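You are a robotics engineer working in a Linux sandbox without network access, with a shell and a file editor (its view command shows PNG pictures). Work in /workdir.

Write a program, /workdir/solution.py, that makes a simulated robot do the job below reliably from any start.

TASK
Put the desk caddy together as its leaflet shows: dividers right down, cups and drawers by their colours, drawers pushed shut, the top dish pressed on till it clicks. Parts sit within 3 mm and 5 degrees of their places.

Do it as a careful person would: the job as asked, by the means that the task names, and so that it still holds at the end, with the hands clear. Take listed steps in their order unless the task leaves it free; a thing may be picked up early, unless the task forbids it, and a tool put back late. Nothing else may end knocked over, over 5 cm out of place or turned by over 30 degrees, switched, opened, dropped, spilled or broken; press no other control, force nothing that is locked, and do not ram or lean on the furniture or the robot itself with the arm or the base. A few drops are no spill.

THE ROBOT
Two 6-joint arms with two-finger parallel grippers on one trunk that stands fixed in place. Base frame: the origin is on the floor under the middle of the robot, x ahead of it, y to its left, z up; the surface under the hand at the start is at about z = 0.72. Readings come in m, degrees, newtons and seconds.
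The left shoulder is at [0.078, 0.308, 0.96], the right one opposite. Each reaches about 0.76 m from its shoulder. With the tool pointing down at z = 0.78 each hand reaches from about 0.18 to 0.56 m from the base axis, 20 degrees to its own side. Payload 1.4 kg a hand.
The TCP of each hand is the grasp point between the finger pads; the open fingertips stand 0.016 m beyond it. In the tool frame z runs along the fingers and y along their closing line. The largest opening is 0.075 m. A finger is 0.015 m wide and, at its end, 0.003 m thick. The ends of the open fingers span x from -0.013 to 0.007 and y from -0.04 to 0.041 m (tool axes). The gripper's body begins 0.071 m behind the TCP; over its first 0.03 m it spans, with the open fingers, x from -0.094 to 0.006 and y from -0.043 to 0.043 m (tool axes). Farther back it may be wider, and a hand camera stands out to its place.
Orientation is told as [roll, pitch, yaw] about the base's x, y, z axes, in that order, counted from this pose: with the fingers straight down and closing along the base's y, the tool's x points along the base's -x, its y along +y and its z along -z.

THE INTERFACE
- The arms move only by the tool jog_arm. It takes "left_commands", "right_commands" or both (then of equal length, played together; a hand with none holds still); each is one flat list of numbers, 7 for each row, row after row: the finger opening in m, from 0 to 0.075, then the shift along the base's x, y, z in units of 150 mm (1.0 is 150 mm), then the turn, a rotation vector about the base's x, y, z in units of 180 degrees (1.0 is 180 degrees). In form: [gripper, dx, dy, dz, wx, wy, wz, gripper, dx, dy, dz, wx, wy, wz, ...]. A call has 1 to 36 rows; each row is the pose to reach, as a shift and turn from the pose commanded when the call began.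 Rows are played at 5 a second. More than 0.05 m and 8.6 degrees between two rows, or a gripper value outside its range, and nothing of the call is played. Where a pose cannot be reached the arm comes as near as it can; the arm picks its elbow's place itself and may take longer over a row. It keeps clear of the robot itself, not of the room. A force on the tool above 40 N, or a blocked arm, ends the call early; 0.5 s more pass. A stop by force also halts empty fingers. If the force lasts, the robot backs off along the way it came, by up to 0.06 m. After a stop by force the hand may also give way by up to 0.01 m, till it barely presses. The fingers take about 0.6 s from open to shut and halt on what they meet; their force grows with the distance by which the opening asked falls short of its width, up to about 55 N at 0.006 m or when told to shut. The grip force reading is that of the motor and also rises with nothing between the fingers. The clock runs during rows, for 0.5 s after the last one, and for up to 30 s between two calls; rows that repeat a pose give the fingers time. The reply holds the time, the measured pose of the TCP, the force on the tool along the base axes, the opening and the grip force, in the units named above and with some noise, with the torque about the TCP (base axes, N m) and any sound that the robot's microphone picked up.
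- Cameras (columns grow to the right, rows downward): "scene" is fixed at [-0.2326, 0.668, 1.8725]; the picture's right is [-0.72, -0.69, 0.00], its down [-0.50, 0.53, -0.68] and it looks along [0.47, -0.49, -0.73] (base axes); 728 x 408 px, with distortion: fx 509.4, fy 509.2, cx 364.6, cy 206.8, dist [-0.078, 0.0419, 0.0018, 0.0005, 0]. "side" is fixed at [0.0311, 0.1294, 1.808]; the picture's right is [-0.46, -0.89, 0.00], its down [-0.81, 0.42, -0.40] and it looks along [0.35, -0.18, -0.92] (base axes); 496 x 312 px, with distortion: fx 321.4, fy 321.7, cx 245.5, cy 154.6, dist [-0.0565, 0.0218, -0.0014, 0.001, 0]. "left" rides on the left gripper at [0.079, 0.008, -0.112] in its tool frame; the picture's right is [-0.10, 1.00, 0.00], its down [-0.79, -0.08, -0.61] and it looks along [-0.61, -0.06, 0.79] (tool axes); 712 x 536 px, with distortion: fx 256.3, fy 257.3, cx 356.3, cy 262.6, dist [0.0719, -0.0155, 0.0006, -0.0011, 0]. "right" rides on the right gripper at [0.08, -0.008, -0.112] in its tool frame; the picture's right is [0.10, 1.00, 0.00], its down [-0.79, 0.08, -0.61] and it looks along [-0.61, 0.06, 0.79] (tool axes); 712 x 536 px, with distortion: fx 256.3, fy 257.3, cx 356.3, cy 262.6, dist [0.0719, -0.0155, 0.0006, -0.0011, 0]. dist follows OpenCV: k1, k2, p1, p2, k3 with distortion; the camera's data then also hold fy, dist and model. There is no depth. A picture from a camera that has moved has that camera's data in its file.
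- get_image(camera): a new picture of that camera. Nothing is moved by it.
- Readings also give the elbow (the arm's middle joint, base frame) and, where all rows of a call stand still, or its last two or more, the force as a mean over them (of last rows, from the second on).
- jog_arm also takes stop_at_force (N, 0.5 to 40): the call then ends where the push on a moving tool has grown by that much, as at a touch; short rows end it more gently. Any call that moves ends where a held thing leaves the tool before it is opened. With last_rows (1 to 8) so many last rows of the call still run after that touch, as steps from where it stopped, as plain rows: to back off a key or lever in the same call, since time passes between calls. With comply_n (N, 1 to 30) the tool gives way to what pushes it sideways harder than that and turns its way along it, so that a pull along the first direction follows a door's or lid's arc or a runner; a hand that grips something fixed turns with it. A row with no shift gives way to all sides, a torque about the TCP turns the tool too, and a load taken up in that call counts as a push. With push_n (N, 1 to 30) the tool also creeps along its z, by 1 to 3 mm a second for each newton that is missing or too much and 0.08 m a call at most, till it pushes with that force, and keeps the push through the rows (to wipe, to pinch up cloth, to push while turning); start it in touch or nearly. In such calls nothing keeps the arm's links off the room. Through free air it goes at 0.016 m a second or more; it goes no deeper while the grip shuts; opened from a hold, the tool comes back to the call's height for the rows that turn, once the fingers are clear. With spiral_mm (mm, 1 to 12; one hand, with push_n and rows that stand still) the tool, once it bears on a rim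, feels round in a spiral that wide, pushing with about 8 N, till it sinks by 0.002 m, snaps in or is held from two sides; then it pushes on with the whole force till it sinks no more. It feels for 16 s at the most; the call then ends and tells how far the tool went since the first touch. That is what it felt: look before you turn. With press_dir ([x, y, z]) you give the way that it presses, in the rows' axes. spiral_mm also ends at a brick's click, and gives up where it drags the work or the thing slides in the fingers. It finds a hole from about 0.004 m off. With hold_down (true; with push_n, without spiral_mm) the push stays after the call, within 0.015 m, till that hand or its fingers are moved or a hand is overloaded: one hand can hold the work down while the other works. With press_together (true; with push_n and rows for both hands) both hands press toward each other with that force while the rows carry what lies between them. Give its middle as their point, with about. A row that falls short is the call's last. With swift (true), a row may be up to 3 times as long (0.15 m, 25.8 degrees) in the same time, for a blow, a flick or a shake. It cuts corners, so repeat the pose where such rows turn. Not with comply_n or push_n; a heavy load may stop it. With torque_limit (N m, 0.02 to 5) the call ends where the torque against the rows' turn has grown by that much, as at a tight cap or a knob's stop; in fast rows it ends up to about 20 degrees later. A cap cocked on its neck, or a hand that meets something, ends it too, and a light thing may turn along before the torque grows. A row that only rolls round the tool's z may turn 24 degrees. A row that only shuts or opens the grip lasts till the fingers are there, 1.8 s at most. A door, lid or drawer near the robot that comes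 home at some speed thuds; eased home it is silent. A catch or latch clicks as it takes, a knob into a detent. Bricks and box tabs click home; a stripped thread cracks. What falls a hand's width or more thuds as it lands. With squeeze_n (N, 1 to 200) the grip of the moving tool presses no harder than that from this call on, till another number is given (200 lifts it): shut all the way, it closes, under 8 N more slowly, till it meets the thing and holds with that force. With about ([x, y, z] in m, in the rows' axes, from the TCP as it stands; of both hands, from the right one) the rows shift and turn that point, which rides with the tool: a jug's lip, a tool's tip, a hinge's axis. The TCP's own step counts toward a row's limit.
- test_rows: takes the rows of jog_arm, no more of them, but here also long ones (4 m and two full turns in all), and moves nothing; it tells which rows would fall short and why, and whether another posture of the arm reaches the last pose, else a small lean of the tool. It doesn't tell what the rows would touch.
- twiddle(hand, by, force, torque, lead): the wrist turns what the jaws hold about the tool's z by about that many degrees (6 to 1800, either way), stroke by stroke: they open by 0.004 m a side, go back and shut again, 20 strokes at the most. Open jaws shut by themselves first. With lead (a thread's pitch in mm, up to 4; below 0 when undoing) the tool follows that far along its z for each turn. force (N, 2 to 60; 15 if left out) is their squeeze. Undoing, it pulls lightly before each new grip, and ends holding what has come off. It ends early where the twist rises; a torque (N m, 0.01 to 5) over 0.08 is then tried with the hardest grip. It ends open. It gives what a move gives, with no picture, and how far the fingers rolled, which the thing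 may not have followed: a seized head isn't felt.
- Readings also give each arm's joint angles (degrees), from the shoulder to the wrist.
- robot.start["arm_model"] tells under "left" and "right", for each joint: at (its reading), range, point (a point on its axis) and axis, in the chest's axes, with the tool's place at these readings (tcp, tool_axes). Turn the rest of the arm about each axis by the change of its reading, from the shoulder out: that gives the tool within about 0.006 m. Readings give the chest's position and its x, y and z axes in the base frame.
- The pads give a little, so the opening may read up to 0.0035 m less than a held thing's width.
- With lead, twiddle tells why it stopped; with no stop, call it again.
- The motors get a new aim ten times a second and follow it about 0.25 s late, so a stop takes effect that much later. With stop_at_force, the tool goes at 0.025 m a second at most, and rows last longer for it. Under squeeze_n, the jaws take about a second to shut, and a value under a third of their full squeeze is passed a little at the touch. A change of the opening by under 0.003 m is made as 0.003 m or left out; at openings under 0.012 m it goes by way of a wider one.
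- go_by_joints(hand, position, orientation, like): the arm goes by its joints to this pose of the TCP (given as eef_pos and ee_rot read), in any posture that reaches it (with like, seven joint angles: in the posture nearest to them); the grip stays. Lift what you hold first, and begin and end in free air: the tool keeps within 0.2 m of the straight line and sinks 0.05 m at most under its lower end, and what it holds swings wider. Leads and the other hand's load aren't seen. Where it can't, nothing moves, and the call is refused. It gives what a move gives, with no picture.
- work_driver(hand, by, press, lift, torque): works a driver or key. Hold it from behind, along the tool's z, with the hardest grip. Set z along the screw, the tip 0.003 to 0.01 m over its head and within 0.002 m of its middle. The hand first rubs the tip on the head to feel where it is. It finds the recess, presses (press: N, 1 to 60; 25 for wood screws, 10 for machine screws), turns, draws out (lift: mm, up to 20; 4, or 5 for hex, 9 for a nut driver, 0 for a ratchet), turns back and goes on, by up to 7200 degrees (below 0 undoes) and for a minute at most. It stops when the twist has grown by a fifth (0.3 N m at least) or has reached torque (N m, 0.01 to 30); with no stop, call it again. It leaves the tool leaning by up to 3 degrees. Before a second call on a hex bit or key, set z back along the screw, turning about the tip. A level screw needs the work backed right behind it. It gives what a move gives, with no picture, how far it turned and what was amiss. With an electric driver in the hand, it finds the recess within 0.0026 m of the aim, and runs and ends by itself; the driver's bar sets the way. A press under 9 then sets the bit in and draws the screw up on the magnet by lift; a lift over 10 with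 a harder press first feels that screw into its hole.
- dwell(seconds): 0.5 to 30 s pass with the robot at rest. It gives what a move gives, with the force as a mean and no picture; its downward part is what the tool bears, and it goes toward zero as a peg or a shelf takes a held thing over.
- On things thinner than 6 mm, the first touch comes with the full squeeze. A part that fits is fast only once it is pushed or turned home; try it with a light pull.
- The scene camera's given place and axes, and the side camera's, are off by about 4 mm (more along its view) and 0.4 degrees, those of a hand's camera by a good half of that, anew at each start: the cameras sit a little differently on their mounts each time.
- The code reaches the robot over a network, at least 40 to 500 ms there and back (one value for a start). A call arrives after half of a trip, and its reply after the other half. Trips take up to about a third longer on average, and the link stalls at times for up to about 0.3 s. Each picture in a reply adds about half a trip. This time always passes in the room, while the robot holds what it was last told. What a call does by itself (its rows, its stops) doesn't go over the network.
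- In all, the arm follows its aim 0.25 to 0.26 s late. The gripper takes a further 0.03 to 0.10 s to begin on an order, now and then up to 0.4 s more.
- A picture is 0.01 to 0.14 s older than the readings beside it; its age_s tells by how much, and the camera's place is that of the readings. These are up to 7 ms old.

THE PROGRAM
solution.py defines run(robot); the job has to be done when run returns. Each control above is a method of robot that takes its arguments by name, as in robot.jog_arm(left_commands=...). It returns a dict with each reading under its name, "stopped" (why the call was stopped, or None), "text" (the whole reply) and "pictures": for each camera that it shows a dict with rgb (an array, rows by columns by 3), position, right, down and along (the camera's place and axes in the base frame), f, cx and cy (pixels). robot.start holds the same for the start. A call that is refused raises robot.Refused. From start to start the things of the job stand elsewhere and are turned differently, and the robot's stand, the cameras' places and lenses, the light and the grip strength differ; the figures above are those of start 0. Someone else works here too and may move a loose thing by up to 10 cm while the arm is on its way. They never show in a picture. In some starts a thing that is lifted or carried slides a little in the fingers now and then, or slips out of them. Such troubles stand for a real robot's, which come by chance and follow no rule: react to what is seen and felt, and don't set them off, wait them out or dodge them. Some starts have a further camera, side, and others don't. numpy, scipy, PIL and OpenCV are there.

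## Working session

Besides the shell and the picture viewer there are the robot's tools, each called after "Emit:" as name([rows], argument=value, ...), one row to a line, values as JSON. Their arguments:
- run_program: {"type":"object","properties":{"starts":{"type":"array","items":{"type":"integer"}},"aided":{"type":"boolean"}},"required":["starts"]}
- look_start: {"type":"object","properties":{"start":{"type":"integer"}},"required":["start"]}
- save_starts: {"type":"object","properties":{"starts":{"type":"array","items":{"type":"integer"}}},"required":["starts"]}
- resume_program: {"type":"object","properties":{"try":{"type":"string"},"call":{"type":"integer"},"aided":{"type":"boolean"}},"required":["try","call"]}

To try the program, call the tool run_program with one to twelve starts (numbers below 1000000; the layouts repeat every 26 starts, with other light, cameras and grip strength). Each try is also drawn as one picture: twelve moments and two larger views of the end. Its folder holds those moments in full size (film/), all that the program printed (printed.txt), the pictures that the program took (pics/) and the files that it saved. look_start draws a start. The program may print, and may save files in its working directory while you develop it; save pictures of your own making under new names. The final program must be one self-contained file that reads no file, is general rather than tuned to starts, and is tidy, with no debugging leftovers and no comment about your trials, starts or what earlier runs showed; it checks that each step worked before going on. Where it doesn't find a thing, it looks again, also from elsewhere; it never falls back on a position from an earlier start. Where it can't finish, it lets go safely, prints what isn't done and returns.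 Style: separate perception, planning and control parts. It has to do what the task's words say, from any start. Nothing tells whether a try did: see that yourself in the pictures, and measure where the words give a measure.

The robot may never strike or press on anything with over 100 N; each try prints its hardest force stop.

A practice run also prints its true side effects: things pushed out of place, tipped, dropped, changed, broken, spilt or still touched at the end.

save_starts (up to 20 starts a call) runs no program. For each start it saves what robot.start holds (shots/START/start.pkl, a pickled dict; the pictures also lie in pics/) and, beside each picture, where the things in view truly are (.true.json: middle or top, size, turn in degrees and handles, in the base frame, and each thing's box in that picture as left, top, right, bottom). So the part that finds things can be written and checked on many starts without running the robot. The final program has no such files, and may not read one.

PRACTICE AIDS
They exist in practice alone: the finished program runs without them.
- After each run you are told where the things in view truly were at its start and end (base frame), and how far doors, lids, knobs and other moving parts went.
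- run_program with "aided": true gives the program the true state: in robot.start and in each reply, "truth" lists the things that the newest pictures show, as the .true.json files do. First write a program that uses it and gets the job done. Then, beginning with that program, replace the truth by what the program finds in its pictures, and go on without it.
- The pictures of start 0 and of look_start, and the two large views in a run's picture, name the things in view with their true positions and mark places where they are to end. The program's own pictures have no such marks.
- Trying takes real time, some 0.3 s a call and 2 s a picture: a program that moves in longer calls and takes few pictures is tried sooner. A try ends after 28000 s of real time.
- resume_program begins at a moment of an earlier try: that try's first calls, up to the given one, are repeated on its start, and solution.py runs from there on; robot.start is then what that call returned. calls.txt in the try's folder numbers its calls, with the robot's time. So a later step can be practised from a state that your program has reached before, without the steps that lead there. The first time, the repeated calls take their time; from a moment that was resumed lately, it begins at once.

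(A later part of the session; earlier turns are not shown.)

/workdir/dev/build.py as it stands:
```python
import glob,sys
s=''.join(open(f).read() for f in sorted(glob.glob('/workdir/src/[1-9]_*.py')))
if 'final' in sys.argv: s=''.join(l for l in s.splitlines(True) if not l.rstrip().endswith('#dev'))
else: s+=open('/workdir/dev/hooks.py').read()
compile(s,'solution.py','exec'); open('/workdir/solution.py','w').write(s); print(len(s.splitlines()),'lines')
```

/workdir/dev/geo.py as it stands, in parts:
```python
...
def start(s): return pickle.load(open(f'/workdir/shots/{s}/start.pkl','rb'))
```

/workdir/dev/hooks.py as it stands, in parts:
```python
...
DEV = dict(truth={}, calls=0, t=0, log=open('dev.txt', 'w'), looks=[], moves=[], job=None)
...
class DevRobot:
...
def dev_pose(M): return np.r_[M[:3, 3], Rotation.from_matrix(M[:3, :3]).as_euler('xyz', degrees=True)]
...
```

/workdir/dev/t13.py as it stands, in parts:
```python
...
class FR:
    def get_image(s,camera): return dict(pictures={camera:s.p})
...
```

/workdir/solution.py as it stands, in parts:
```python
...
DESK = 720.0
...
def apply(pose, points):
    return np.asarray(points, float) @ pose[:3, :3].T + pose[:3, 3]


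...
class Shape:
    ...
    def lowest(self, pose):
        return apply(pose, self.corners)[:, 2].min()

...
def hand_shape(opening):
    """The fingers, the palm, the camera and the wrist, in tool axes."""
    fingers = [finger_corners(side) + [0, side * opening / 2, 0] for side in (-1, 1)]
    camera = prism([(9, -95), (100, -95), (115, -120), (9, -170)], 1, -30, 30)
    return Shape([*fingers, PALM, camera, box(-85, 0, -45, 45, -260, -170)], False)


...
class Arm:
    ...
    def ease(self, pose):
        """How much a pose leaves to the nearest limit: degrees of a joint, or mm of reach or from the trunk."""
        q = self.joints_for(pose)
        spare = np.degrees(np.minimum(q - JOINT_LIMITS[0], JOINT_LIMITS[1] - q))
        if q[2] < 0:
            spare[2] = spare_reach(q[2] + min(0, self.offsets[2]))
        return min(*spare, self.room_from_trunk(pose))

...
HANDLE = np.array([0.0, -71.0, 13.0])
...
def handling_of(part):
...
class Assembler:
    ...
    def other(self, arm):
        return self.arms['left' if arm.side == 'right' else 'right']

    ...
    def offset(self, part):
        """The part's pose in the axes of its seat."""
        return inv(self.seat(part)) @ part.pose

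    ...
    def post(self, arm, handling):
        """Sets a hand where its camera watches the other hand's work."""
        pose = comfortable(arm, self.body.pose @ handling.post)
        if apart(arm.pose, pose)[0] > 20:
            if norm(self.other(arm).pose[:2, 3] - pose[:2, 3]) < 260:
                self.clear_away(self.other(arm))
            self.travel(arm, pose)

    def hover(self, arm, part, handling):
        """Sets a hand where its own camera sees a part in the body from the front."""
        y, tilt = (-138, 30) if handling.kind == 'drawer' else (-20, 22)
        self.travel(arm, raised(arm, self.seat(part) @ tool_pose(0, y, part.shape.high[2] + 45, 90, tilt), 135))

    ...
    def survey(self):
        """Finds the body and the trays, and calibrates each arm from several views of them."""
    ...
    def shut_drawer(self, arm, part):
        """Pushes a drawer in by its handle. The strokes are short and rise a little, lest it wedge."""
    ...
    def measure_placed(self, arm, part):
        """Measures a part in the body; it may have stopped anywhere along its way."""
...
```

```bash
cd /workdir; cat src/4_control.py
```

```text
# ======================================================================== arm control

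UPPER_ARM, FOREARM, WRIST_LINK = 264.0, (245.0, 0.0, 60.0), 74.0
FOREARM_LENGTH, FOREARM_BEND = norm(FOREARM), np.arctan2(FOREARM[2], FOREARM[0])
TOOL = np.array([44.0, 0.0, 166.2])
JOINT_LIMITS = np.radians([[-140, -88, -76, -88, -88, -118], [140, 118, 85, 88, 88, 118]])
FRICTION_LAG = np.radians([0.18, 0.62, 0.35, 0.26, 0.30, 0.20])
FRICTION_BUILD = np.radians(0.15)
STIFFNESS = np.array([80.0, 80.0, 80.0, 10.0, 10.0, 10.0]) * 1000
FULLY_OPEN = 75.0


class Setback(Exception):
    """A step went otherwise than planned."""


def spin(axis, angle):
    return Rotation.from_rotvec(np.eye(3)[axis] * angle).as_matrix()


def spare_reach(elbow):
    """How much farther an arm with this elbow angle can stretch."""
    bend = elbow + np.pi / 2 - FOREARM_BEND
    return UPPER_ARM / 2 * (1 - np.cos(bend) if bend > 0 else bend) - 1


class Arm:
    """One arm. Its poses are true ones: the readings, corrected by the calibration and the last picture."""

    def __init__(self, robot, side):
        self.robot, self.side = robot, side
        self.sign = 1 if side == 'left' else -1
        self.shoulder = np.array([60.0, 300.0 * self.sign, 960.0])
        self.offsets, self.local, self._cached = np.zeros(6), np.eye(4), (None, None)
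        self.fingers = [Thing('hand', Shape([finger_corners(s)], False), COLOURS['black'], self) for s in (-1, 1)]
        self.palm = Thing('hand', Shape([PALM], False), COLOURS['black'], self)
        self.aim = self._read(robot.start)
        self.mount = self.told_mount = inv(self.aim) @ camera_pose(robot.start['pictures'][side])
        self.asked_opening, self.heard, self.lost = min(self.opening, FULLY_OPEN), '', False

    @property
    def heard_click(self):
        return 'snap' in self.heard or 'click' in self.heard

    # ---- kinematics

    def forward(self, q):
        swing = spin(2, q[0])
        link = swing @ spin(1, q[1] + q[2] + q[3])
        axes = link @ spin(2, q[4]) @ spin(0, q[5]) @ spin(1, np.pi / 2)
        reach = [20, 0, 0] + spin(1, q[1]) @ [0, 0, UPPER_ARM] + spin(1, q[1] + q[2]) @ FOREARM
        return frame(axes, self.shoulder + swing @ reach + link @ [WRIST_LINK, 0, 0] + axes @ TOOL)

    def inverse(self, pose):
        """The joint angles for a pose; for one that is too far away the elbow bends backward, past its limit."""
        wrist = pose[:3, 3] - pose[:3, :3] @ TOOL - self.shoulder
        swing = np.arctan2(wrist[1], wrist[0])
        axes = spin(2, -swing) @ pose[:3, :3] @ spin(1, -np.pi / 2)
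        pitch = np.arctan2(-axes[2, 0], axes[0, 0])
        out, up = norm(wrist[:2]) - 20 - WRIST_LINK * np.cos(pitch), wrist[2] + WRIST_LINK * np.sin(pitch)
        cosine = (out ** 2 + up ** 2 - UPPER_ARM ** 2 - FOREARM_LENGTH ** 2) / (2 * UPPER_ARM * FOREARM_LENGTH)
        bend = np.arccos(max(cosine, -1)) if cosine <= 1 else 1 - cosine
        upper = np.arctan2(out, up) - np.arctan2(FOREARM_LENGTH * np.sin(bend),
                                                 UPPER_ARM + FOREARM_LENGTH * np.cos(bend))
        elbow = bend - np.pi / 2 + FOREARM_BEND
        return np.array([swing, upper, elbow, pitch - upper - elbow, np.arcsin(np.clip(axes[1, 0], -1, 1)),
                         np.arctan2(-axes[1, 2], axes[1, 1])])

    @property
    def pose(self):
        key = (self.joints + self.offsets).tobytes()
        if key != self._cached[0]:
            self._cached = key, self.forward(self.joints + self.offsets)
        return self._cached[1] @ self.local

    @property
    def camera(self):
        return self.pose @ self.mount

    def joints_for(self, pose):
        return self.inverse(pose @ inv(self.local)) - self.offsets

    def room_from_trunk(self, pose):
        """How far the hand's camera stays from the trunk, both truly and by the readings."""
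        cameras = [(tool @ self.mount)[:3, 3] for tool in (pose, self.forward(self.joints_for(pose)))]
        return min(max(x - 194, z - 950) for x, _, z in cameras)

    def ease(self, pose):
        """How much a pose leaves to the nearest limit: degrees of a joint, or mm of reach or from the trunk."""
        q = self.joints_for(pose)
        spare = np.degrees(np.minimum(q - JOINT_LIMITS[0], JOINT_LIMITS[1] - q))
        if q[2] < 0:
            spare[2] = spare_reach(q[2] + min(0, self.offsets[2]))
        return min(*spare, self.room_from_trunk(pose))

    def can_reach(self, pose):
        return self.ease(pose) >= -5

    def ease_for_fine_work(self, pose):
        """Like ease, allowing for a wrist that is farther out than read: the readings err by a turn about the TCP."""
        told = self.forward(self.joints_for(pose))
        return min(self.ease(pose), spare_reach(self.inverse(frame(pose[:3, :3], told[:3, 3]))[2]))

    def yielding(self, pose, force):
        """The joint shifts that make the soft arm exert a force (N) at the TCP."""
        q = self.joints_for(pose)
        levers = np.array([self.forward(q + 1e-4 * e)[:3, 3] - self.forward(q)[:3, 3] for e in np.eye(6)]) / 1e-4
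        return levers @ force / STIFFNESS

    # ---- calls to the robot

    def _read(self, reply):
        told = at(*np.array(reply[self.side + '_eef_pos']) * 1000, *reply[self.side + '_ee_rot']) @ FINGERS_DOWN
        self.joints, self.opening = self.inverse(told), reply[self.side + '_opening'] * 1000
        for finger, side in zip(self.fingers, (-1, 1)):
            finger.local = at(y=side * self.opening / 2)
        return told

    def _call(self, control, **arguments):
        try:
            return getattr(self.robot, control)(**arguments)
        except self.robot.Refused as refusal:
            raise Setback(f'the {self.side} arm refused: {refusal}') from refusal

    def picture(self):
        picture = self._call('get_image', camera=self.side)['pictures'][self.side]
        self.joints = self.inverse(camera_pose(picture) @ inv(self.told_mount))
        return picture

    def _play(self, joint_rows, **options):
        """Sends rows of joint aims, cut so that none is too long."""
        poses, last = [], self.aim
        for q in joint_rows:
            poses += line(last, self.forward(q), 48, 8.3)
            last = poses[-1]
        for first in range(0, len(poses), 36):
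            rows = []
            for pose in poses[first:first + 36]:
                turn = Rotation.from_matrix(pose[:3, :3] @ self.aim[:3, :3].T).as_rotvec()
                rows += [self.asked_opening / 1000, *(pose - self.aim)[:3, 3] / 150, *turn / np.pi]
            reply = self._call('jog_arm', **{self.side + '_commands': [float(v) for v in rows]}, **options)
            self.aim, told = pose, self._read(reply)
            self.heard += ' '.join(row for row in reply['text'].splitlines() if row.startswith('heard'))
            dev_reply(self, reply, joint_rows)  #dev
            if reply['stopped'] or 'as far as the arm can' in reply['text']:
                self.aim = told
                self.lost |= 'left the' in str(reply['stopped'])
                raise Setback(f"the {self.side} arm stopped: {reply['stopped'] or 'out of reach'}")

    def jump(self, pose):
        """Goes to a pose high over the desk by the robot's own joint move, which also sets the aim anew."""
        self.local = np.eye(4)
        aim = self.forward(self.joints_for(pose))
        angles = Rotation.from_matrix((aim @ FINGERS_DOWN)[:3, :3]).as_euler('xyz', degrees=True)
        self._read(self._call('go_by_joints', hand=self.side, position=(aim[:3, 3] / 1000).tolist(),
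                              orientation=angles.tolist()))
        self.aim = aim

    # ---- motions

    def _check_reach(self, pose):
        if not self.can_reach(pose):
            raise Setback(f'the {self.side} arm cannot reach a pose')

    def _follow(self, joint_rows):
        """Follows a path with the aims ahead of it by as much as each joint's friction holds it back."""
        lead, rows = self.inverse(self.aim) - self.joints, []
        for last, q in zip([self.joints, *joint_rows], joint_rows):
            lead = np.clip(lead + FRICTION_LAG * (q - last) / FRICTION_BUILD, -FRICTION_LAG, FRICTION_LAG)
            rows.append(q + lead)
        self._play(rows)

    def go(self, *poses, pace=25.0):
        """Moves through free air by way of some poses; the pace is in mm a row."""
        rows, last = [], self.joints
        for pose in poses:
            self._check_reach(pose)
            q = self.joints_for(pose)
            distance, angle = apart(self.forward(last), self.forward(q))
            count = int(max(distance / pace, angle / pace * 4, 1)) + 1
            rows += list(np.linspace(last, q, count + 1)[1:])
            last = q
        self._follow(rows + rows[-1:])
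        if apart(self.forward(self.joints), self.aim)[0] > 18:
            raise Setback(f'the {self.side} hand met something on its way')

    def glide(self, *poses, pace=3.0):
        """Moves along straight lines, slowing down at the end."""
        path = [self.pose]
        for pose in poses:
            self._check_reach(pose)
            path += line(path[-1], pose, pace, pace / 2)
        rows = [self.joints_for(p) for p in path]
        self._follow(rows[1:-1] + [rows[-1] + (rows[-2] - rows[-1]) * rest for rest in (0.5, 0.2, 0)])

    def settle(self, pose, close_enough):
        """Corrects the tool toward a pose till a test of the tool's pose is passed. Tells whether it was."""
        for _ in range(5):
            if close_enough(self.pose):
                return True
            self.glide(pose, pace=2)
        return close_enough(self.pose)

    def press(self, pose, force):
        """Builds up a force against something that the tool touches at a pose, and keeps it."""
        push, q = self.yielding(pose, force), self.joints_for(pose)
        self._follow(np.linspace(q, q + push, 4 + int(norm(force) / 3))[1:])

    def relax(self):
        """Brings the aim back to where the tool is."""
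        self._play(np.linspace(self.inverse(self.aim), self.joints, 4)[1:])

    def grip(self, opening, squeeze=None):
        self.asked_opening, self.lost = float(np.clip(opening, 0, FULLY_OPEN)), False
        self._play([self.inverse(self.aim)] * 4, **({'squeeze_n': squeeze} if squeeze else {}))
```

```bash
cd /workdir; ls -ld --time-style=full-iso runs/042_start96 runs/042_start107 runs/043_start108 runs/043_start119 solution.py dev/score.py; cat dev/hooks.py; cat dev/mkres.py; cat dev/lg.sh
```

```text
-rw-r--r-- 1 agent agent  1322 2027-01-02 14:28:02.648473645 +0000 dev/score.py
drwxr-xr-x 4 agent agent  4096 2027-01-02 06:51:35.415472664 +0000 runs/042_start107
drwxr-xr-x 4 agent agent  4096 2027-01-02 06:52:42.735475124 +0000 runs/042_start96
drwxr-xr-x 4 agent agent  4096 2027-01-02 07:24:25.379544664 +0000 runs/043_start108
drwxr-xr-x 4 agent agent  4096 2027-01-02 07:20:32.919536168 +0000 runs/043_start119
-rw-r--r-- 1 agent agent 86269 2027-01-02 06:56:26.492439042 +0000 solution.py


# ---------------------------------------------------------------- development hooks
import pickle, time, traceback, copy
np.set_printoptions(precision=1, suppress=True, linewidth=220)
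DEV = dict(truth={}, calls=0, t=0, log=open('dev.txt', 'w'), looks=[], moves=[], job=None)
TN = {'caddy body': 'body', 'caddy dividers tray': 'dividers tray', 'caddy drawers tray': 'drawers tray', 'blue pen cup': 'blue cup', 'pink clip cup': 'pink cup', 'red caddy drawer': 'red drawer', 'yellow caddy drawer': 'yellow drawer', 'green caddy drawer': 'green drawer', 'caddy top dish': 'top dish'}
class DevRobot:
    def __init__(s, r): s.r = r; s.start = r.start; s.Refused = r.Refused
    def __getattr__(s, n):
        def call(**k):
            DEV['calls'] += 1; rep = getattr(s.r, n)(**k); DEV['t'] = rep.get('t', DEV['t'])
            if rep.get('truth'):
                got = {}
                for t in rep['truth']: got.setdefault(TN.get(t['name'], t['name']), []).append(t)
                DEV['truth'].update(got)
            if n == 'get_image': rep['pictures'][k['camera']]['call'] = DEV['calls']; DEV['pic_' + k['camera']] = {a: b for a, b in rep['pictures'][k['camera']].items() if a != 'rgb'}
            return rep
        return call
def dev_say(*a):
    print(f"[{DEV['calls']} {DEV['t']:.0f}s]", *[f'{v:.1f}' if isinstance(v, float) else v for v in a], file=DEV['log'], flush=True)
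def dev_pose(M): return np.r_[M[:3, 3], Rotation.from_matrix(M[:3, :3]).as_euler('xyz', degrees=True)]
def dev_reply(arm, r, rows):
    DEV['moves'].append(dict(call=DEV['calls'], side=arm.side, rows=np.array(rows), q=arm.joints, t=r['t'], f=r[arm.side + '_ft_force'], opening=arm.opening, offsets=arm.offsets))
    ex = [l for l in r['text'].split('\n') if l.strip() and not l.startswith(('left_', 'right_', 'chest', 't:', 'left joints', 'right joints', 'truth'))]
    if ex or r['stopped']: dev_say('   REPLY', r['stopped'], [e[:200] for e in ex if e != r['stopped']], r[arm.side + '_ft_force'], arm.opening, dev_pose(arm.pose)[:3])
def dev_settle(arm, pose, probe, k):
    DEV['log'].write(f"{'' if k else '    settle'} {norm(apply(arm.pose, probe) - apply(pose, probe), axis=1).max():.1f}")
def dev_truth(job, part):
    b = DEV['truth'].get('body'); ts = DEV['truth'].get('sloped cross divider' if 'cross' in part.name else part.name)
    if not b or not ts: return ''
    B = at(*np.array(b[0]['centre'][:2]) * 1e3, DESK, yaw=b[0]['yaw']); S = inv(B @ job.kit.seats[part.name])
    d, t = min(((apply(S, np.array(t['centre']) * 1e3) - part.shape.middle, t) for t in ts), key=lambda p: norm(p[0]))
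    return f"true {d} yaw {t['yaw'] - b[0]['yaw']:.0f} tilt {t.get('tilt')}"
def dev_state():
    job = DEV['job']; k = job.kit; things = [k.body, k.dividers_tray, k.drawers_tray] + k.parts
    return dict(things={t.name: (getattr(t.parent, 'name', None) or getattr(t.parent, 'side', None), t.local) for t in things},
                arms={s: {f: copy.copy(getattr(a, f)) for f in ('joints', 'offsets', 'mount', 'told_mount', 'local', 'opening', 'aim', 'asked_opening')} for s, a in job.arms.items()}, known=[t.name for t in job.scene.known])
def dev_name(n): return getattr(n, 'name', None) or n.side
def dev_before(views, stages, doubts):
    DEV['before'] = dict(state=dev_state(), stages=[([t.name for t in g], [v.owner.side for v in vs]) for g, vs in stages], doubts={dev_name(n): d for n, d in doubts.items()})
def dev_fit(kind, views, fit, part=None):
    job = DEV['job']; DEV['looks'].append(dict(kind=kind, call=DEV['calls'], pics={v.owner.side: DEV['pic_' + v.owner.side] for v in views}, after=dev_state(), before=DEV.pop('before', None), truth=dict(DEV['truth']), support={t.name: s for t, s in fit.support.items()}))
    msg = ' '.join(f'{t.name[:7]}={s:.2f}/{fit.amount[t]:.0f}' for t, s in fit.support.items() if kind == 'sight' and t.parent is None or kind != 'sight' and (t is part or t.parent is None))
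    if part is not None:
        was = DEV['looks'][-1]['before']['state']['things']; mv = dev_pose(inv(was[part.name][1]) @ part.local); mb = dev_pose(inv(was['body'][1]) @ job.body.local)[[0, 1, 5]]; msg += f" moved {mv}" * int(abs(mv).max() > .8) + f" body {mb}" * int(abs(mb).max() > .8)
        if part.parent and part.parent not in job.trays.values(): msg += f' | {dev_pose(inv(job.seat(part)) @ part.pose)} {dev_truth(job, part)}'
    dev_say(' ', kind, msg)
def dev_tool(arm, T): return f"{T[:3, 3].round()} tilt {np.degrees(np.arccos(-T[2, 2])):.0f} camlow {T[2, 0] < 0} ease {arm.ease(T):.0f}"
def dev_guess(thing, fit, group, merit): DEV.setdefault('guesses', []).append(round(merit, 2))
def dev_seek(arm):
    DEV['guesses'] = []; h = arm.side
    DEV['looks'].append(dict(kind='snap', call=DEV['calls'], pics={h: DEV['pic_' + h]}, after=dev_state(), before=None, truth=dict(DEV['truth']), support={}))
def dev_where(part):
    t = (DEV['truth'].get(part.name) or [{}])[0]
    return f"mid {apply(part.pose, part.shape.middle)} up {part.pose[2, :3]} z {part.pose[:3, 2]} yaw {yaw_of(part.pose):.0f} TRUE {t.get('centre')} {t.get('yaw')} {t.get('tilt')}"
def dev_found(part, found): dev_say('  seek', part.name, found, [float(g) for g in sorted(DEV['guesses'])[::-1][:4]], dev_where(part))
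def dev_inspected(part, votes): dev_say('  inspected', votes, dev_where(part))
def run(robot):
    t0 = time.process_time()
    try:
        DEV['job'] = job = Assembler(DevRobot(robot)); job.assemble()
    except Exception:
        dev_say('CRASH', traceback.format_exc()); print('CRASH', traceback.format_exc()[-600:])
    dev_say('END cpu', time.process_time() - t0); pickle.dump(DEV['looks'], open('looks.pkl', 'wb')); pickle.dump(DEV['moves'], open('moves.pkl', 'wb'))
"""mkres.py RUN CALL EXPFILE: build solution.py that restores the state at a look and runs an experiment"""
import sys,glob,subprocess
subprocess.run(['python3','build.py'])
d=sorted(glob.glob(f'/workdir/runs/{sys.argv[1]}*'))[0]
s=open('/workdir/solution.py').read()+f'''
import json
def run(robot):
    d={d!r}; look=next(l for l in pickle.load(open(d+'/looks.pkl','rb')) if l['call']=={int(sys.argv[2])}); st=look['after']
    class R: pass
    r=R(); r.start={{'pictures':{{}}}}
    for h in('left','right'):
        r.start.update({{h+'_eef_pos':[.3,.3 if h=='left' else -.3,1],h+'_ee_rot':[0,0,0],h+'_opening':.075}}); r.start['pictures'][h]=json.load(open(d+f'/pics/000_{{h}}.json'))
    DEV['job']=job=Assembler(r); k=job.kit; things={{t.name:t for t in [k.body,k.dividers_tray,k.drawers_tray]+k.parts}}
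    for n,(p,l) in st['things'].items(): things[n].parent=things.get(p) or job.arms.get(p); things[n].local=l.copy()
    for h,dd in st['arms'].items():
        a=job.arms[h]; a.robot=DevRobot(robot)
        for kk,v in dd.items(): setattr(a,kk,copy.copy(v))
        for f,side in zip(a.fingers,(-1,1)): f.local=at(y=side*a.opening/2)
    job.scene.known=[things[n] for n in st['known']]; DEV['truth']=look['truth']; DEV['calls']=look['call']
    try: experiment(job,things)
    except Exception: dev_say('CRASH', traceback.format_exc()); print('CRASH', traceback.format_exc()[-600:])
    pickle.dump(DEV['looks'], open('looks.pkl', 'wb')); pickle.dump(DEV['moves'], open('moves.pkl', 'wb'))
'''+open(sys.argv[3]).read()
compile(s,'s','exec'); open('/workdir/solution.py','w').write(s)
#!/bin/bash
# lg.sh RUN FROM TO [pattern]: compact log between calls
f=$(ls -d /workdir/runs/$1* | head -1)/dev.txt
sed -E 's/^([ 0-9.]+)(\[[0-9]+ [0-9]+s\])/\2 (\1)/' $f | awk -v a=${2:-0} -v b=${3:-99999} '{ if (match($0,/^\[[0-9]+/)) n=substr($0,2,RLENGTH-1)+0; if (n>=a && n<=b) print }' | sed -E 's/ [0-9]+s\]/]/; s/ +/ /g; s/\[ /[/g; s/ \]/]/g; s/-0\. /0 /g; s/\. / /g; s/\.\]/]/g; s/ tilt 0$//' | grep -E "${4:-.}" | cut -c1-${W:-220}
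```

```bash
cd /workdir; ls runs/043_start114/pics | tail -12; for r in runs/042_start*; do echo $r; grep -h "SEATED? .*drawer" $r/dev.txt | tail -3 | cut -c1-170; done
```

```text
747_left.json
747_left.png
748_right.json
748_right.png
754_left.json
754_left.png
755_right.json
755_right.png
757_left.json
757_left.png
758_right.json
758_right.png
runs/042_start100
[516 798s] SEATED? red drawer 0.4 0.3 true [ 0.3 -0.3  0.2] yaw 0 tilt 0
[519 800s] SEATED? yellow drawer 0.4 0.4 true [-0.8  0.7  0.2] yaw 0 tilt 0
[522 803s] SEATED? green drawer 0.5 0.2 true [-0.8  0.7  0.2] yaw 0 tilt 0
runs/042_start101
[551 913s] SEATED? red drawer 0.3 0.3 true [-0.8 -0.2  0.2] yaw 0 tilt 0
[554 916s] SEATED? yellow drawer 0.5 0.4 true [-0.8 -0.2  0.2] yaw 0 tilt 0
[557 919s] SEATED? green drawer 0.1 0.1 true [ 0.2 -0.1  0.2] yaw 0 tilt 0
runs/042_start102
[559 904s] SEATED? red drawer 0.3 0.3 true [-0.8 -0.2  0.2] yaw 0 tilt 0
[562 907s] SEATED? yellow drawer 0.7 0.5 true [-0.8 -0.2  0.2] yaw 0 tilt 0
[565 910s] SEATED? green drawer 0.2 0.1 true [-0.8 -0.2  0.2] yaw 0 tilt 0
runs/042_start103
[544 925s] SEATED? red drawer 0.5 0.3 true [ 0.  -1.   0.2] yaw 1 tilt 0
[547 928s] SEATED? yellow drawer 0.7 0.5 true [ 0.  -1.   0.2] yaw 1 tilt 0
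[550 932s] SEATED? green drawer 0.4 0.2 true [ 0.  -1.   0.2] yaw 1 tilt 0
runs/042_start104
[544 878s] SEATED? red drawer 0.3 0.2 true [ 0.1 -0.6  0.2] yaw 1 tilt 0
[547 881s] SEATED? yellow drawer 0.5 0.5 true [ 0.1 -0.6  0.2] yaw 1 tilt 0
[550 884s] SEATED? green drawer 0.5 0.1 true [ 0.1 -0.6  0.2] yaw 0 tilt 0
runs/042_start105
[500 995s] SEATED? red drawer 0.3 0.2 true [ 0.3 -0.8  0.2] yaw 0 tilt 0
[503 999s] SEATED? yellow drawer 0.8 0.5 true [ 0.3 -0.8  0.2] yaw 0 tilt 0
[506 1003s] SEATED? green drawer 0.6 0.2 true [0.3 0.2 0.2] yaw 0 tilt 0
runs/042_start106
[540 965s] SEATED? red drawer 0.2 0.3 true [ 0.3 -0.7  0.2] yaw 1 tilt 0
[543 968s] SEATED? yellow drawer 0.4 0.4 true [ 0.3 -0.7  0.2] yaw 1 tilt 0
[546 971s] SEATED? green drawer 0.1 0.1 true [ 0.3 -0.7  0.2] yaw 0 tilt 0
runs/042_start107
[528 850s] SEATED? red drawer 0.7 0.4 true [ 0.3 -2.1  0.2] yaw 1 tilt 0
[531 852s] SEATED? yellow drawer 0.5 0.3 true [ 0.2 -1.1  0.2] yaw 1 tilt 0
[534 855s] SEATED? green drawer 0.4 0.2 true [ 0.2 -1.1  0.2] yaw 1 tilt 0
runs/042_start96
[530 836s] SEATED? red drawer 0.1 0.3 true [-0.8 -0.2  0.2] yaw 0 tilt 0
[533 838s] SEATED? yellow drawer 0.5 0.5 true [-0.8 -0.2  0.2] yaw 0 tilt 0
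[536 841s] SEATED? green drawer 0.2 0.1 true [-0.8 -0.2  0.2] yaw 0 tilt 0
runs/042_start97
[622 981s] SEATED? red drawer 0.3 0.3 true [0.  0.  0.2] yaw 0 tilt 0
[625 984s] SEATED? yellow drawer 0.3 0.3 true [0.  0.  0.2] yaw 0 tilt 0
[628 986s] SEATED? green drawer 0.4 0.1 true [-1.   0.   0.2] yaw 0 tilt 0
runs/042_start98
[588 933s] SEATED? red drawer 0.3 0.3 true [-0.1 -0.4  0.2] yaw 1 tilt 0
[591 935s] SEATED? yellow drawer 0.3 0.3 true [ 0.9 -0.4  0.2] yaw 0 tilt 0
[594 938s] SEATED? green drawer 0.1 0.2 true [ 0.9 -0.4  0.2] yaw 0 tilt 0
runs/042_start99
[515 878s] SEATED? red drawer 0.2 0.3 true [ 0.3 -0.7  0.2] yaw 1 tilt 0
[518 881s] SEATED? yellow drawer 0.6 0.5 true [-0.7 -0.8  0.2] yaw 0 tilt 0
[521 884s] SEATED? green drawer 0.2 0.0 true [ 0.3 -0.7  0.2] yaw 1 tilt 0
```

```bash
cd /workdir; ls runs/043_start114/pics/*_right.png | tail -48 | xargs -n1 basename | tr '\n' ' '; echo; awk '$1>=500 && $4=="get_image"{printf "%s:%s ", $1,$2}' runs/043_start114/calls.txt; echo; sed -n '/^class Scene/,$p' src/3_perception.py | head -150
```

```text
515_right.png 518_right.png 521_right.png 524_right.png 530_right.png 537_right.png 542_right.png 549_right.png 564_right.png 567_right.png 571_right.png 574_right.png 577_right.png 580_right.png 583_right.png 587_right.png 593_right.png 600_right.png 605_right.png 613_right.png 628_right.png 631_right.png 636_right.png 639_right.png 642_right.png 645_right.png 648_right.png 651_right.png 657_right.png 665_right.png 671_right.png 678_right.png 694_right.png 698_right.png 702_right.png 705_right.png 708_right.png 711_right.png 714_right.png 717_right.png 720_right.png 728_right.png 736_right.png 742_right.png 745_right.png 748_right.png 755_right.png 758_right.png 
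500:921.5 502:923.7 504:926.1 506:928.6 511:940.5 512:940.7 514:943.3 515:943.5 518:947.2 519:947.4 521:951.0 522:951.1 524:954.5 525:954.7 527:957.6 528:957.8 530:960.9 531:961.0 533:963.3 534:963.5 539:974.5 540:974.7 546:985.6 547:985.8 551:992.3 552:992.5 559:1004.7 560:1004.9 563:1010.8 565:1013.2 567:1015.7 569:1018.3 573:1031.9 574:1032.1 576:1034.6 577:1034.7 581:1040.0 582:1040.1 584:1043.9 585:1044.0 587:1047.4 588:1047.6 590:1050.4 591:1050.5 593:1053.5 594:1053.7 596:1056.8 597:1056.9 602:1067.9 603:1068.0 609:1078.8 610:1079.0 615:1086.8 616:1087.0 622:1097.5 623:1097.6 628:1109.8 630:1112.2 632:1114.8 634:1117.0 638:1126.3 639:1126.5 641:1130.5 642:1130.6 645:1135.0 646:1135.2 648:1138.0 649:1138.2 651:1141.3 652:1141.4 654:1144.5 655:1144.7 657:1148.0 658:1148.1 660:1150.9 661:1151.1 663:1153.4 664:1153.6 671:1169.0 672:1169.2 679:1182.9 680:1183.0 684:1193.7 685:1193.8 687:1196.3 688:1196.5 690:1198.7 691:1198.8 697:1210.0 698:1210.1 700:1213.0 701:1213.2 
class Scene:
    """What the robot knows of the things on the desk, and its ways to learn more."""

    def __init__(self, kit, arms):
        self.kit, self.arms = kit, arms
        self.known, self.sightings = [], []

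    def view(self, arm):
        return View(arm.picture(), arm, self.known + [t for a in self.arms for t in (*a.fingers, a.palm)])

    def snapshot(self, arm):
        """A view that stays as it is when the arm moves on."""
        picture, twin = arm.picture(), copy.copy(arm)
        hand = [Thing(t.name, t.shape, t.colour, twin, t.local) for t in (*arm.fingers, arm.palm)]
        dev_seek(arm)  #dev
        return View(picture, twin, self.known + hand)

    def group(self, base):
        """A tray with what is still packed on it, or the body."""
        return [base] + [p for p in self.kit.parts if p.parent is base and base is not self.kit.body]

    def discover(self, arm, base, x, y):
        """Searches a picture for the body or a tray in a wide region round (x, y)."""
        group = self.group(base)
        self.known += [t for t in [base] + self.kit.parts if t.moves_with(base) and t not in self.known]
        views = [self.view(arm)]
        guesses = colour_guesses(views, group, at(x, y, DESK, yaw=SQUARE_ON), 150, 48, 4)
        found = search(views, group, guesses, doubt(5, 2), lambda fit: fit.overall(group), FOUND)
        dev_say('  discover', base.name, found, dev_pose(base.pose))  #dev
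        return found

    def seek(self, views, part, x, y, reach, merit, least):
        """Searches some views for a loose part, whichever way up, within a reach of (x, y)."""
        rests = [part.shape.resting(rest, x, y, DESK + FLOOR) for rest in (UPRIGHT, ON_ITS_REAR, ON_ITS_SIDE)]
        guesses = [flip for rest in rests for guess in colour_guesses(views, [part], rest, reach, 90, GUESSES)
                   for flip in flips(part.shape, guess)]
        found = search(views, [part], guesses, doubt(2, 0.5), merit, least, PROPPED)
        if found:
            part.put(part.pose, None)
        dev_found(part, found)  #dev
        return found

    def spot(self, arm, part, x, y):
        """Searches a picture for what may be a loose part, in a wide region round (x, y)."""
        return self.seek([self.snapshot(arm)], part, x, y, 140, lambda fit: fit.overall([part]), 0.33)

    def recognise(self, views, part):
        """Tells from near views of several sides whether a spotted part is there, and finds out how it lies."""
        def merit(fit):
            possible = part.shape.lowest(part.pose) > DESK - 5 and self.kit.body.clearance(part.points) > -6
            odds = UPRIGHT_ODDS if part.pose[2, 2] > 0.7 else 1
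            return odds * fit.evidence(part) if possible and fit.saw(part, 0.38) else -np.inf
        return self.seek(views, part, *apply(part.pose, part.shape.middle)[:2], 35, merit, -30)

    def sight(self, arm, base):
        """Takes a picture of the body or a tray to calibrate the arm by."""
        view, group = self.view(arm), self.group(base)
        fit = [fit_edges([(group, [view])], {arm: doubt(8, turn)}) for turn in (3, 1.5)][-1]
        dev_fit('sight', [view], fit)  #dev
        if fit.overall(group) < FOUND:
            return False
        whitener = np.linalg.cholesky(inv(inv(fit.information) + doubt(0.9, 0.2))).T
        self.sightings.append(Sighting(arm, arm.joints, base, inv(base.pose) @ arm.camera, whitener))
        calibrate(self.arms, self.sightings)
        return True

    def forget(self, base):
        """Ties the sightings so far to the place where a thing stood, as it may have been moved since."""
        former = Thing(base.name, base.shape, base.colour, local=base.pose)
        for sighting in self.sightings:
            if sighting.thing is base:
                sighting.thing = former

    def look(self, arms, base, part=None, part_doubts=(None,), base_doubt=flat_doubt(3, 1.5)):
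        """Measures the hands, the body or a tray, and a part against each other.

        Each further doubt about the part is tried only while the fit is poor."""
        views = [self.view(arm) for arm in arms]
        doubts = {base: base_doubt, **{arm: doubt(2.5, 0.5) for arm in arms}}
        stages = [([t for t in self.group(base) if t is not part], [view]) for view in views]
        stages += [([part], views)] if part else []
        before = {node: node.local for node in [*doubts, part or base]}
        results = []
        for rank, part_doubt in enumerate(part_doubts):
            if not rank: dev_before(views, stages, {**doubts, part or base: part_doubt if part else base_doubt})  #dev
            fit = fit_edges(stages, {**doubts, part: part_doubt} if part else doubts)
            results.append((fit.support.get(part or base, 0) - 0.03 * rank, fit, {n: n.local for n in before}))
            restore(before)
            if fit.saw(part or base, 0.5):
                break
        _, fit, found = max(results, key=lambda result: result[0])
        restore(found if fit.saw(part or base, 0.25) else before)
        dev_fit('look', views, fit, part)  #dev
        return fit
```

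```bash
cd /workdir; python3 - <<'EOF'
import cv2, numpy as np
d='runs/043_start114/pics/'
ims=[]
for n in ['754_left','755_right','757_left','758_right']:
    im=cv2.imread(d+n+'.png'); im=(255*(im/255.)**0.6).astype(np.uint8); cv2.putText(im,n,(5,20),0,.7,(0,255,255),2); ims.append(im)
cv2.imwrite('view/a.png',np.vstack([np.hstack(ims[:2]),np.hstack(ims[2:])]))
EOF
```

```text
(no output)
```

View /workdir/view/a.png

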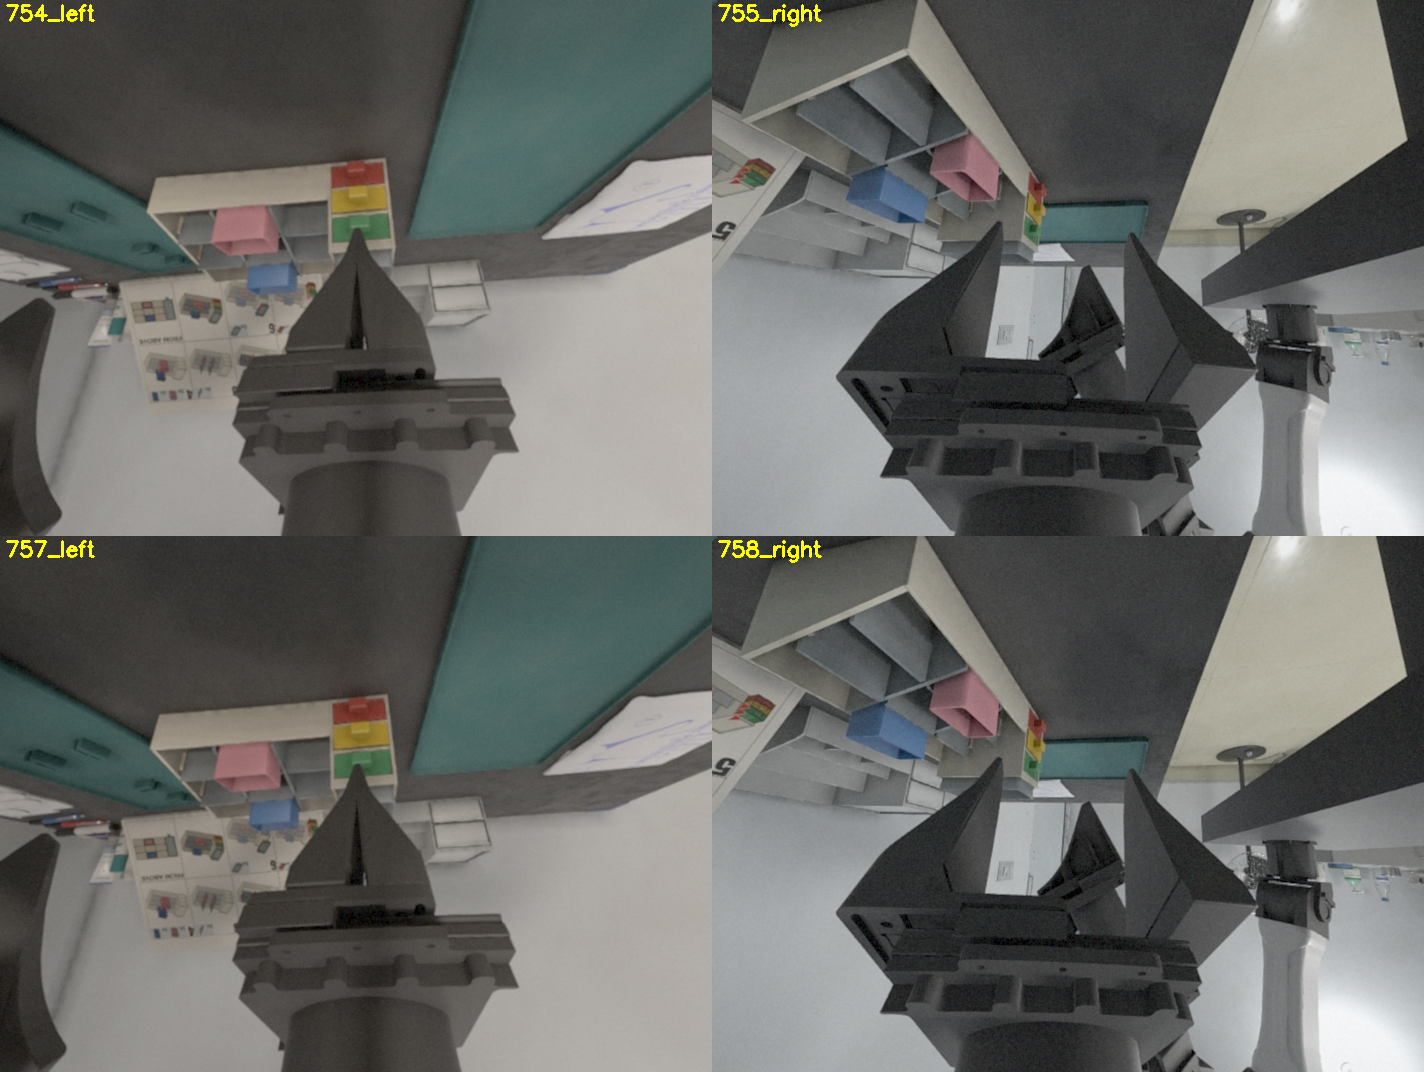

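```bash
cd /workdir; python3 - <<'EOF'
import cv2, numpy as np
d='runs/043_start114/pics/'
ims=[]
for n in [657,665,671,678,694,702,720,728,736,742,745,748,755,758]:
    im=cv2.imread(d+f'{n}_right.png')
    f=im.astype(float)+1
    red=(f[...,2]>1.9*f[...,1])&(f[...,2]>1.9*f[...,0])&(f[...,2]>25); red[:, :250]=0; red[300:]=0; red[:,430:]=0
    yel=(f[...,2]>2.2*f[...,0])&(f[...,1]>1.8*f[...,0])&(f[...,2]>35); yel[:, :250]=0; yel[300:]=0; yel[:,430:]=0
    ys,xs=np.nonzero(yel); x,y=(int(np.median(xs)),int(np.median(ys))) if len(xs) else (330,200)
    c=im[y-42:y+48,x-26:x+22]; c=(255*(c/255.)**0.5).astype(np.uint8); c=cv2.resize(c,None,fx=4.5,fy=4.5,interpolation=cv2.INTER_CUBIC); cv2.putText(c,str(n),(5,20),0,.7,(0,255,255),2); ims.append(c)
cv2.imwrite('view/a.png',np.vstack([np.hstack(ims[:7]),np.hstack(ims[7:])]))
EOF
sed -n 536,703p runs/043_start114/calls.txt | awk '{printf "%s%s ", $1, substr($4,1,1)}'; sed -n '/^def fit_edges/,/^def /p' src/3_perception.py
```

```text
536j 537j 538j 539g 540g 541j 542j 543j 544j 545j 546g 547g 548j 549j 550j 551g 552g 553j 554j 555j 556j 557j 558j 559g 560g 561j 562j 563g 564j 565g 566j 567g 568j 569g 570j 571j 572j 573g 574g 575j 576g 577g 578j 579j 580j 581g 582g 583j 584g 585g 586j 587g 588g 589j 590g 591g 592j 593g 594g 595j 596g 597g 598j 599j 600j 601j 602g 603g 604j 605j 606j 607j 608j 609g 610g 611j 612j 613j 614j 615g 616g 617j 618j 619j 620j 621j 622g 623g 624j 625j 626j 627j 628g 629j 630g 631j 632g 633j 634g 635j 636j 637j 638g 639g 640j 641g 642g 643j 644j 645g 646g 647j 648g 649g 650j 651g 652g 653j 654g 655g 656j 657g 658g 659j 660g 661g 662j 663g 664g 665j 666j 667j 668j 669j 670j 671g 672g 673j 674j 675j 676j 677j 678j 679g 680g 681j 682j 683j 684g 685g 686j 687g 688g 689j 690g 691g 692j 693j 694j 695j 696j 697g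 698g 699j 700g 701g 702j 703j def fit_edges(stages, doubts, rounds=4):
    """Corrects the poses of doubtful things and hands so that the things' edges lie on the pictures' edges.

    A stage is some things and the views they are matched in, within the doubt that earlier stages have left."""
    nodes = list(doubts)
    prior, moved = block_diag(*(inv(doubts[n]) for n in nodes)), np.zeros(6 * len(nodes))
    for round_number in range(rounds):
        searching = round_number < rounds - 2
        normal, pull = prior.copy(), -prior @ moved
        found, amount = Counter(), Counter()
        for things, views in stages:
            outlines = [o for o in (Outline(v, things, 5.0 if searching else 3.0) for v in views) if o.worth.sum() > 5]
            if not outlines:
                continue
            jacobian = np.vstack([o.jacobian(nodes) for o in outlines])
            centres, basis = np.zeros(len(jacobian)), None
            if searching:
                room = np.linalg.cholesky(inv(prior + 0.05 * (normal - prior)))
                u, s, _ = np.linalg.svd(jacobian @ room, full_matrices=False)
                basis = (u * s)[:, :9]
                if round_number:
                    basis *= min(1.0, 3.0 / np.sqrt((basis ** 2).sum(1).mean() + 1e-9))
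                else:
                    centres = jacobian @ np.linalg.solve(normal, pull)
            sure, offsets, likeness = match(outlines, centres, basis)
            for outline, (k, thing) in itertools.product(outlines, enumerate(things)):
                worth = np.concatenate([o.worth * (o.whose == k) * (o is outline) for o in outlines])
                found[thing] += likeness @ worth
                amount[thing] += worth.sum()
                if likeness @ worth > 0.3 * worth.sum() + 0.5:
                    weights = sure * worth / (0.25 + sure @ worth / 120)
                    normal += jacobian.T @ (weights[:, None] * jacobian)
                    pull += jacobian.T @ (weights * offsets)
        step = np.linalg.solve(normal, pull)
        moved += step
        for node, nudge in zip(nodes, step.reshape(-1, 6)):
            node.local = node.local @ twist(nudge)
    return Fit({t: found[t] / (amount[t] + 2) for t in found}, amount, normal)


def colour_guesses(views, group, rest, reach, turn, count):
```

View /workdir/view/a.png

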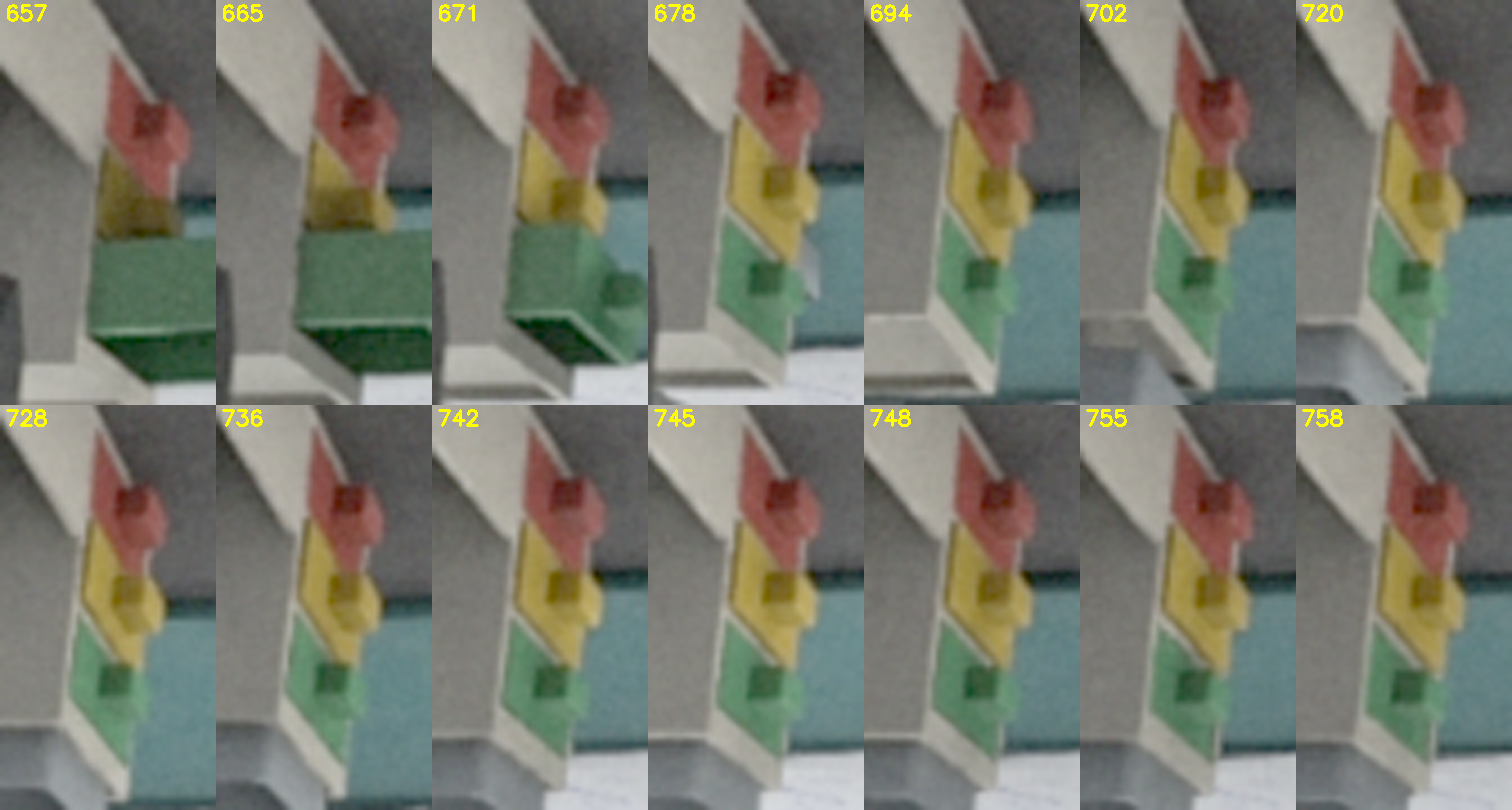

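```bash
cd /workdir; cp solution.py final043.py; cat > dev/exp_push.py <<'EOF'

def run(robot):
    class R: pass
    r = R(); r.Refused = robot.Refused
    r.start = dict(robot.dwell(seconds=0.5)); r.start['pictures'] = {h: robot.get_image(camera=h)['pictures'][h] for h in ('left', 'right')}
    DEV['job'] = job = Assembler(r)
    for a in job.arms.values(): a.robot = DevRobot(robot)
    for p in job.kit.parts: p.parent, p.local = job.body, job.kit.seats[p.name]
    try:
        job.survey()
        arm = job.arms['left']; drawers = [p for p in job.kit.parts if 'drawer' in p.name]
        def state(tag):
            job.post(job.other(arm), handling_of(drawers[0]))
            for p in drawers:
                job.hover(arm, p, handling_of(p)); job.measure_placed(arm, p)
                print(tag, p.name, dev_pose(job.offset(p))[:3], np.array(DEV['truth'][p.name][0]['centre']) * 1000, 'dish', np.array(DEV['truth']['top dish'][0]['centre']) * 1000)
        state('before')
        plain = job.with_fingertip
        for p, tilt in ((drawers[1], 45), (drawers[1], 54), (drawers[0], 45), (drawers[0], 50)):
            job.with_fingertip = lambda point, t: plain(point, tilt)
            pose = plain(apply(p.local, HANDLE) - [0, 12, 3], tilt)
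            print('tilt', tilt, 'ease', arm.ease(pose), 'hand over desk', hand_shape(0).lowest(pose) - DESK)
            job.hover(arm, p, handling_of(p)); job.shut_drawer(arm, p); state(f'after {p.name} {tilt}:')
    except Exception: print('CRASH', traceback.format_exc()[-800:])
    pickle.dump(DEV['looks'], open('looks.pkl', 'wb'))
EOF
cd dev; python3 build.py; cat exp_push.py >> ../solution.py; python3 -m py_compile ../solution.py
cd ..; python3 - <<'EOF'
import glob,re,pickle,numpy as np
rows=[]
for d in sorted(glob.glob('runs/042_*')+glob.glob('runs/038_*')+glob.glob('runs/032_*')):
    L=open(d+'/dev.txt').read()
    for cup in('blue','pink'):
        m=re.findall(rf'SEATED\? {cup} cup ([\d.]+) ([\d.]+) true \[([^\]]*)\]',L)
        if not m: continue
        t=np.array(m[-1][2].split(),float); rows.append((float(m[-1][0]),np.linalg.norm(t[:2]),t[0],t[1],len(m),cup=='blue'))
r=np.array(rows)
for b in(1,0):
    s=r[r[:,5]==b]; print('blue' if b else 'pink',len(s),'measured',np.percentile(s[:,0],[50,90,100]),'true',np.percentile(s[:,1],[50,90,100]).round(1),'mean xy',s[:,2:4].mean(0).round(2),'sd',s[:,2:4].std(0).round(2),'redone',(s[:,4]>1).sum())
print(r[r[:,1]>1.7].round(1))
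EOF
```

```text
1836 lines
blue 36 measured [1.15 1.75 2.  ] true [1.7 2.5 3. ] mean xy [ 0.28 -1.08] sd [1.07 0.99] redone 1
pink 34 measured [0.9  1.54 1.7 ] true [1.  1.9 2.2] mean xy [0.54 0.19] sd [0.79 0.76] redone 1
[[ 0.9  1.8  0.5 -1.7  1.   1. ]
 [ 1.   2.   1.2 -1.6  1.   1. ]
 [ 0.6  1.9  1.8  0.7  1.   0. ]
 [ 1.3  2.3  1.5 -1.7  1.   1. ]
 [ 1.2  2.5  2.  -1.5  1.   1. ]
 [ 1.   2.2  0.6 -2.1  1.   1. ]
 [ 0.6  1.8  1.6 -0.8  1.   0. ]
 [ 1.7  1.8  0.5  1.7  3.   0. ]
 [ 0.7  2.4  1.4 -2.   1.   1. ]
 [ 1.   2.   2.   0.2  1.   0. ]
 [ 0.8  1.8  1.8  0.2  1.   0. ]
 [ 1.5  3.   2.1 -2.2  1.   1. ]
 [ 1.2  2.4  0.9 -2.2  1.   1. ]
 [ 0.8  2.   1.8 -0.8  1.   0. ]
 [ 1.3  2.  -0.8  1.8  1.   1. ]
 [ 1.1  1.8  0.5 -1.7  3.   1. ]
 [ 1.4  2.2  1.8  1.2  1.   0. ]
 [ 0.9  1.8  0.5 -1.7  1.   1. ]
 [ 1.2  1.7 -0.2  1.7  1.   0. ]
 [ 0.6  2.4  0.9 -2.2  1.   1. ]
 [ 1.2  1.7  0.2 -1.7  1.   1. ]
 [ 1.1  1.9 -0.8  1.7  1.   0. ]
 [ 2.   2.3 -1.5 -1.7  1.   1. ]
 [ 1.3  2.9  2.9 -0.4  1.   1. ]
 [ 0.8  1.7  0.2 -1.7  1.   1. ]
 [ 1.2  1.7 -0.2 -1.7  1.   1. ]
 [ 0.7  2.5  1.1 -2.2  1.   1. ]
 [ 1.1  1.7 -0.2 -1.7  1.   1. ]]
```

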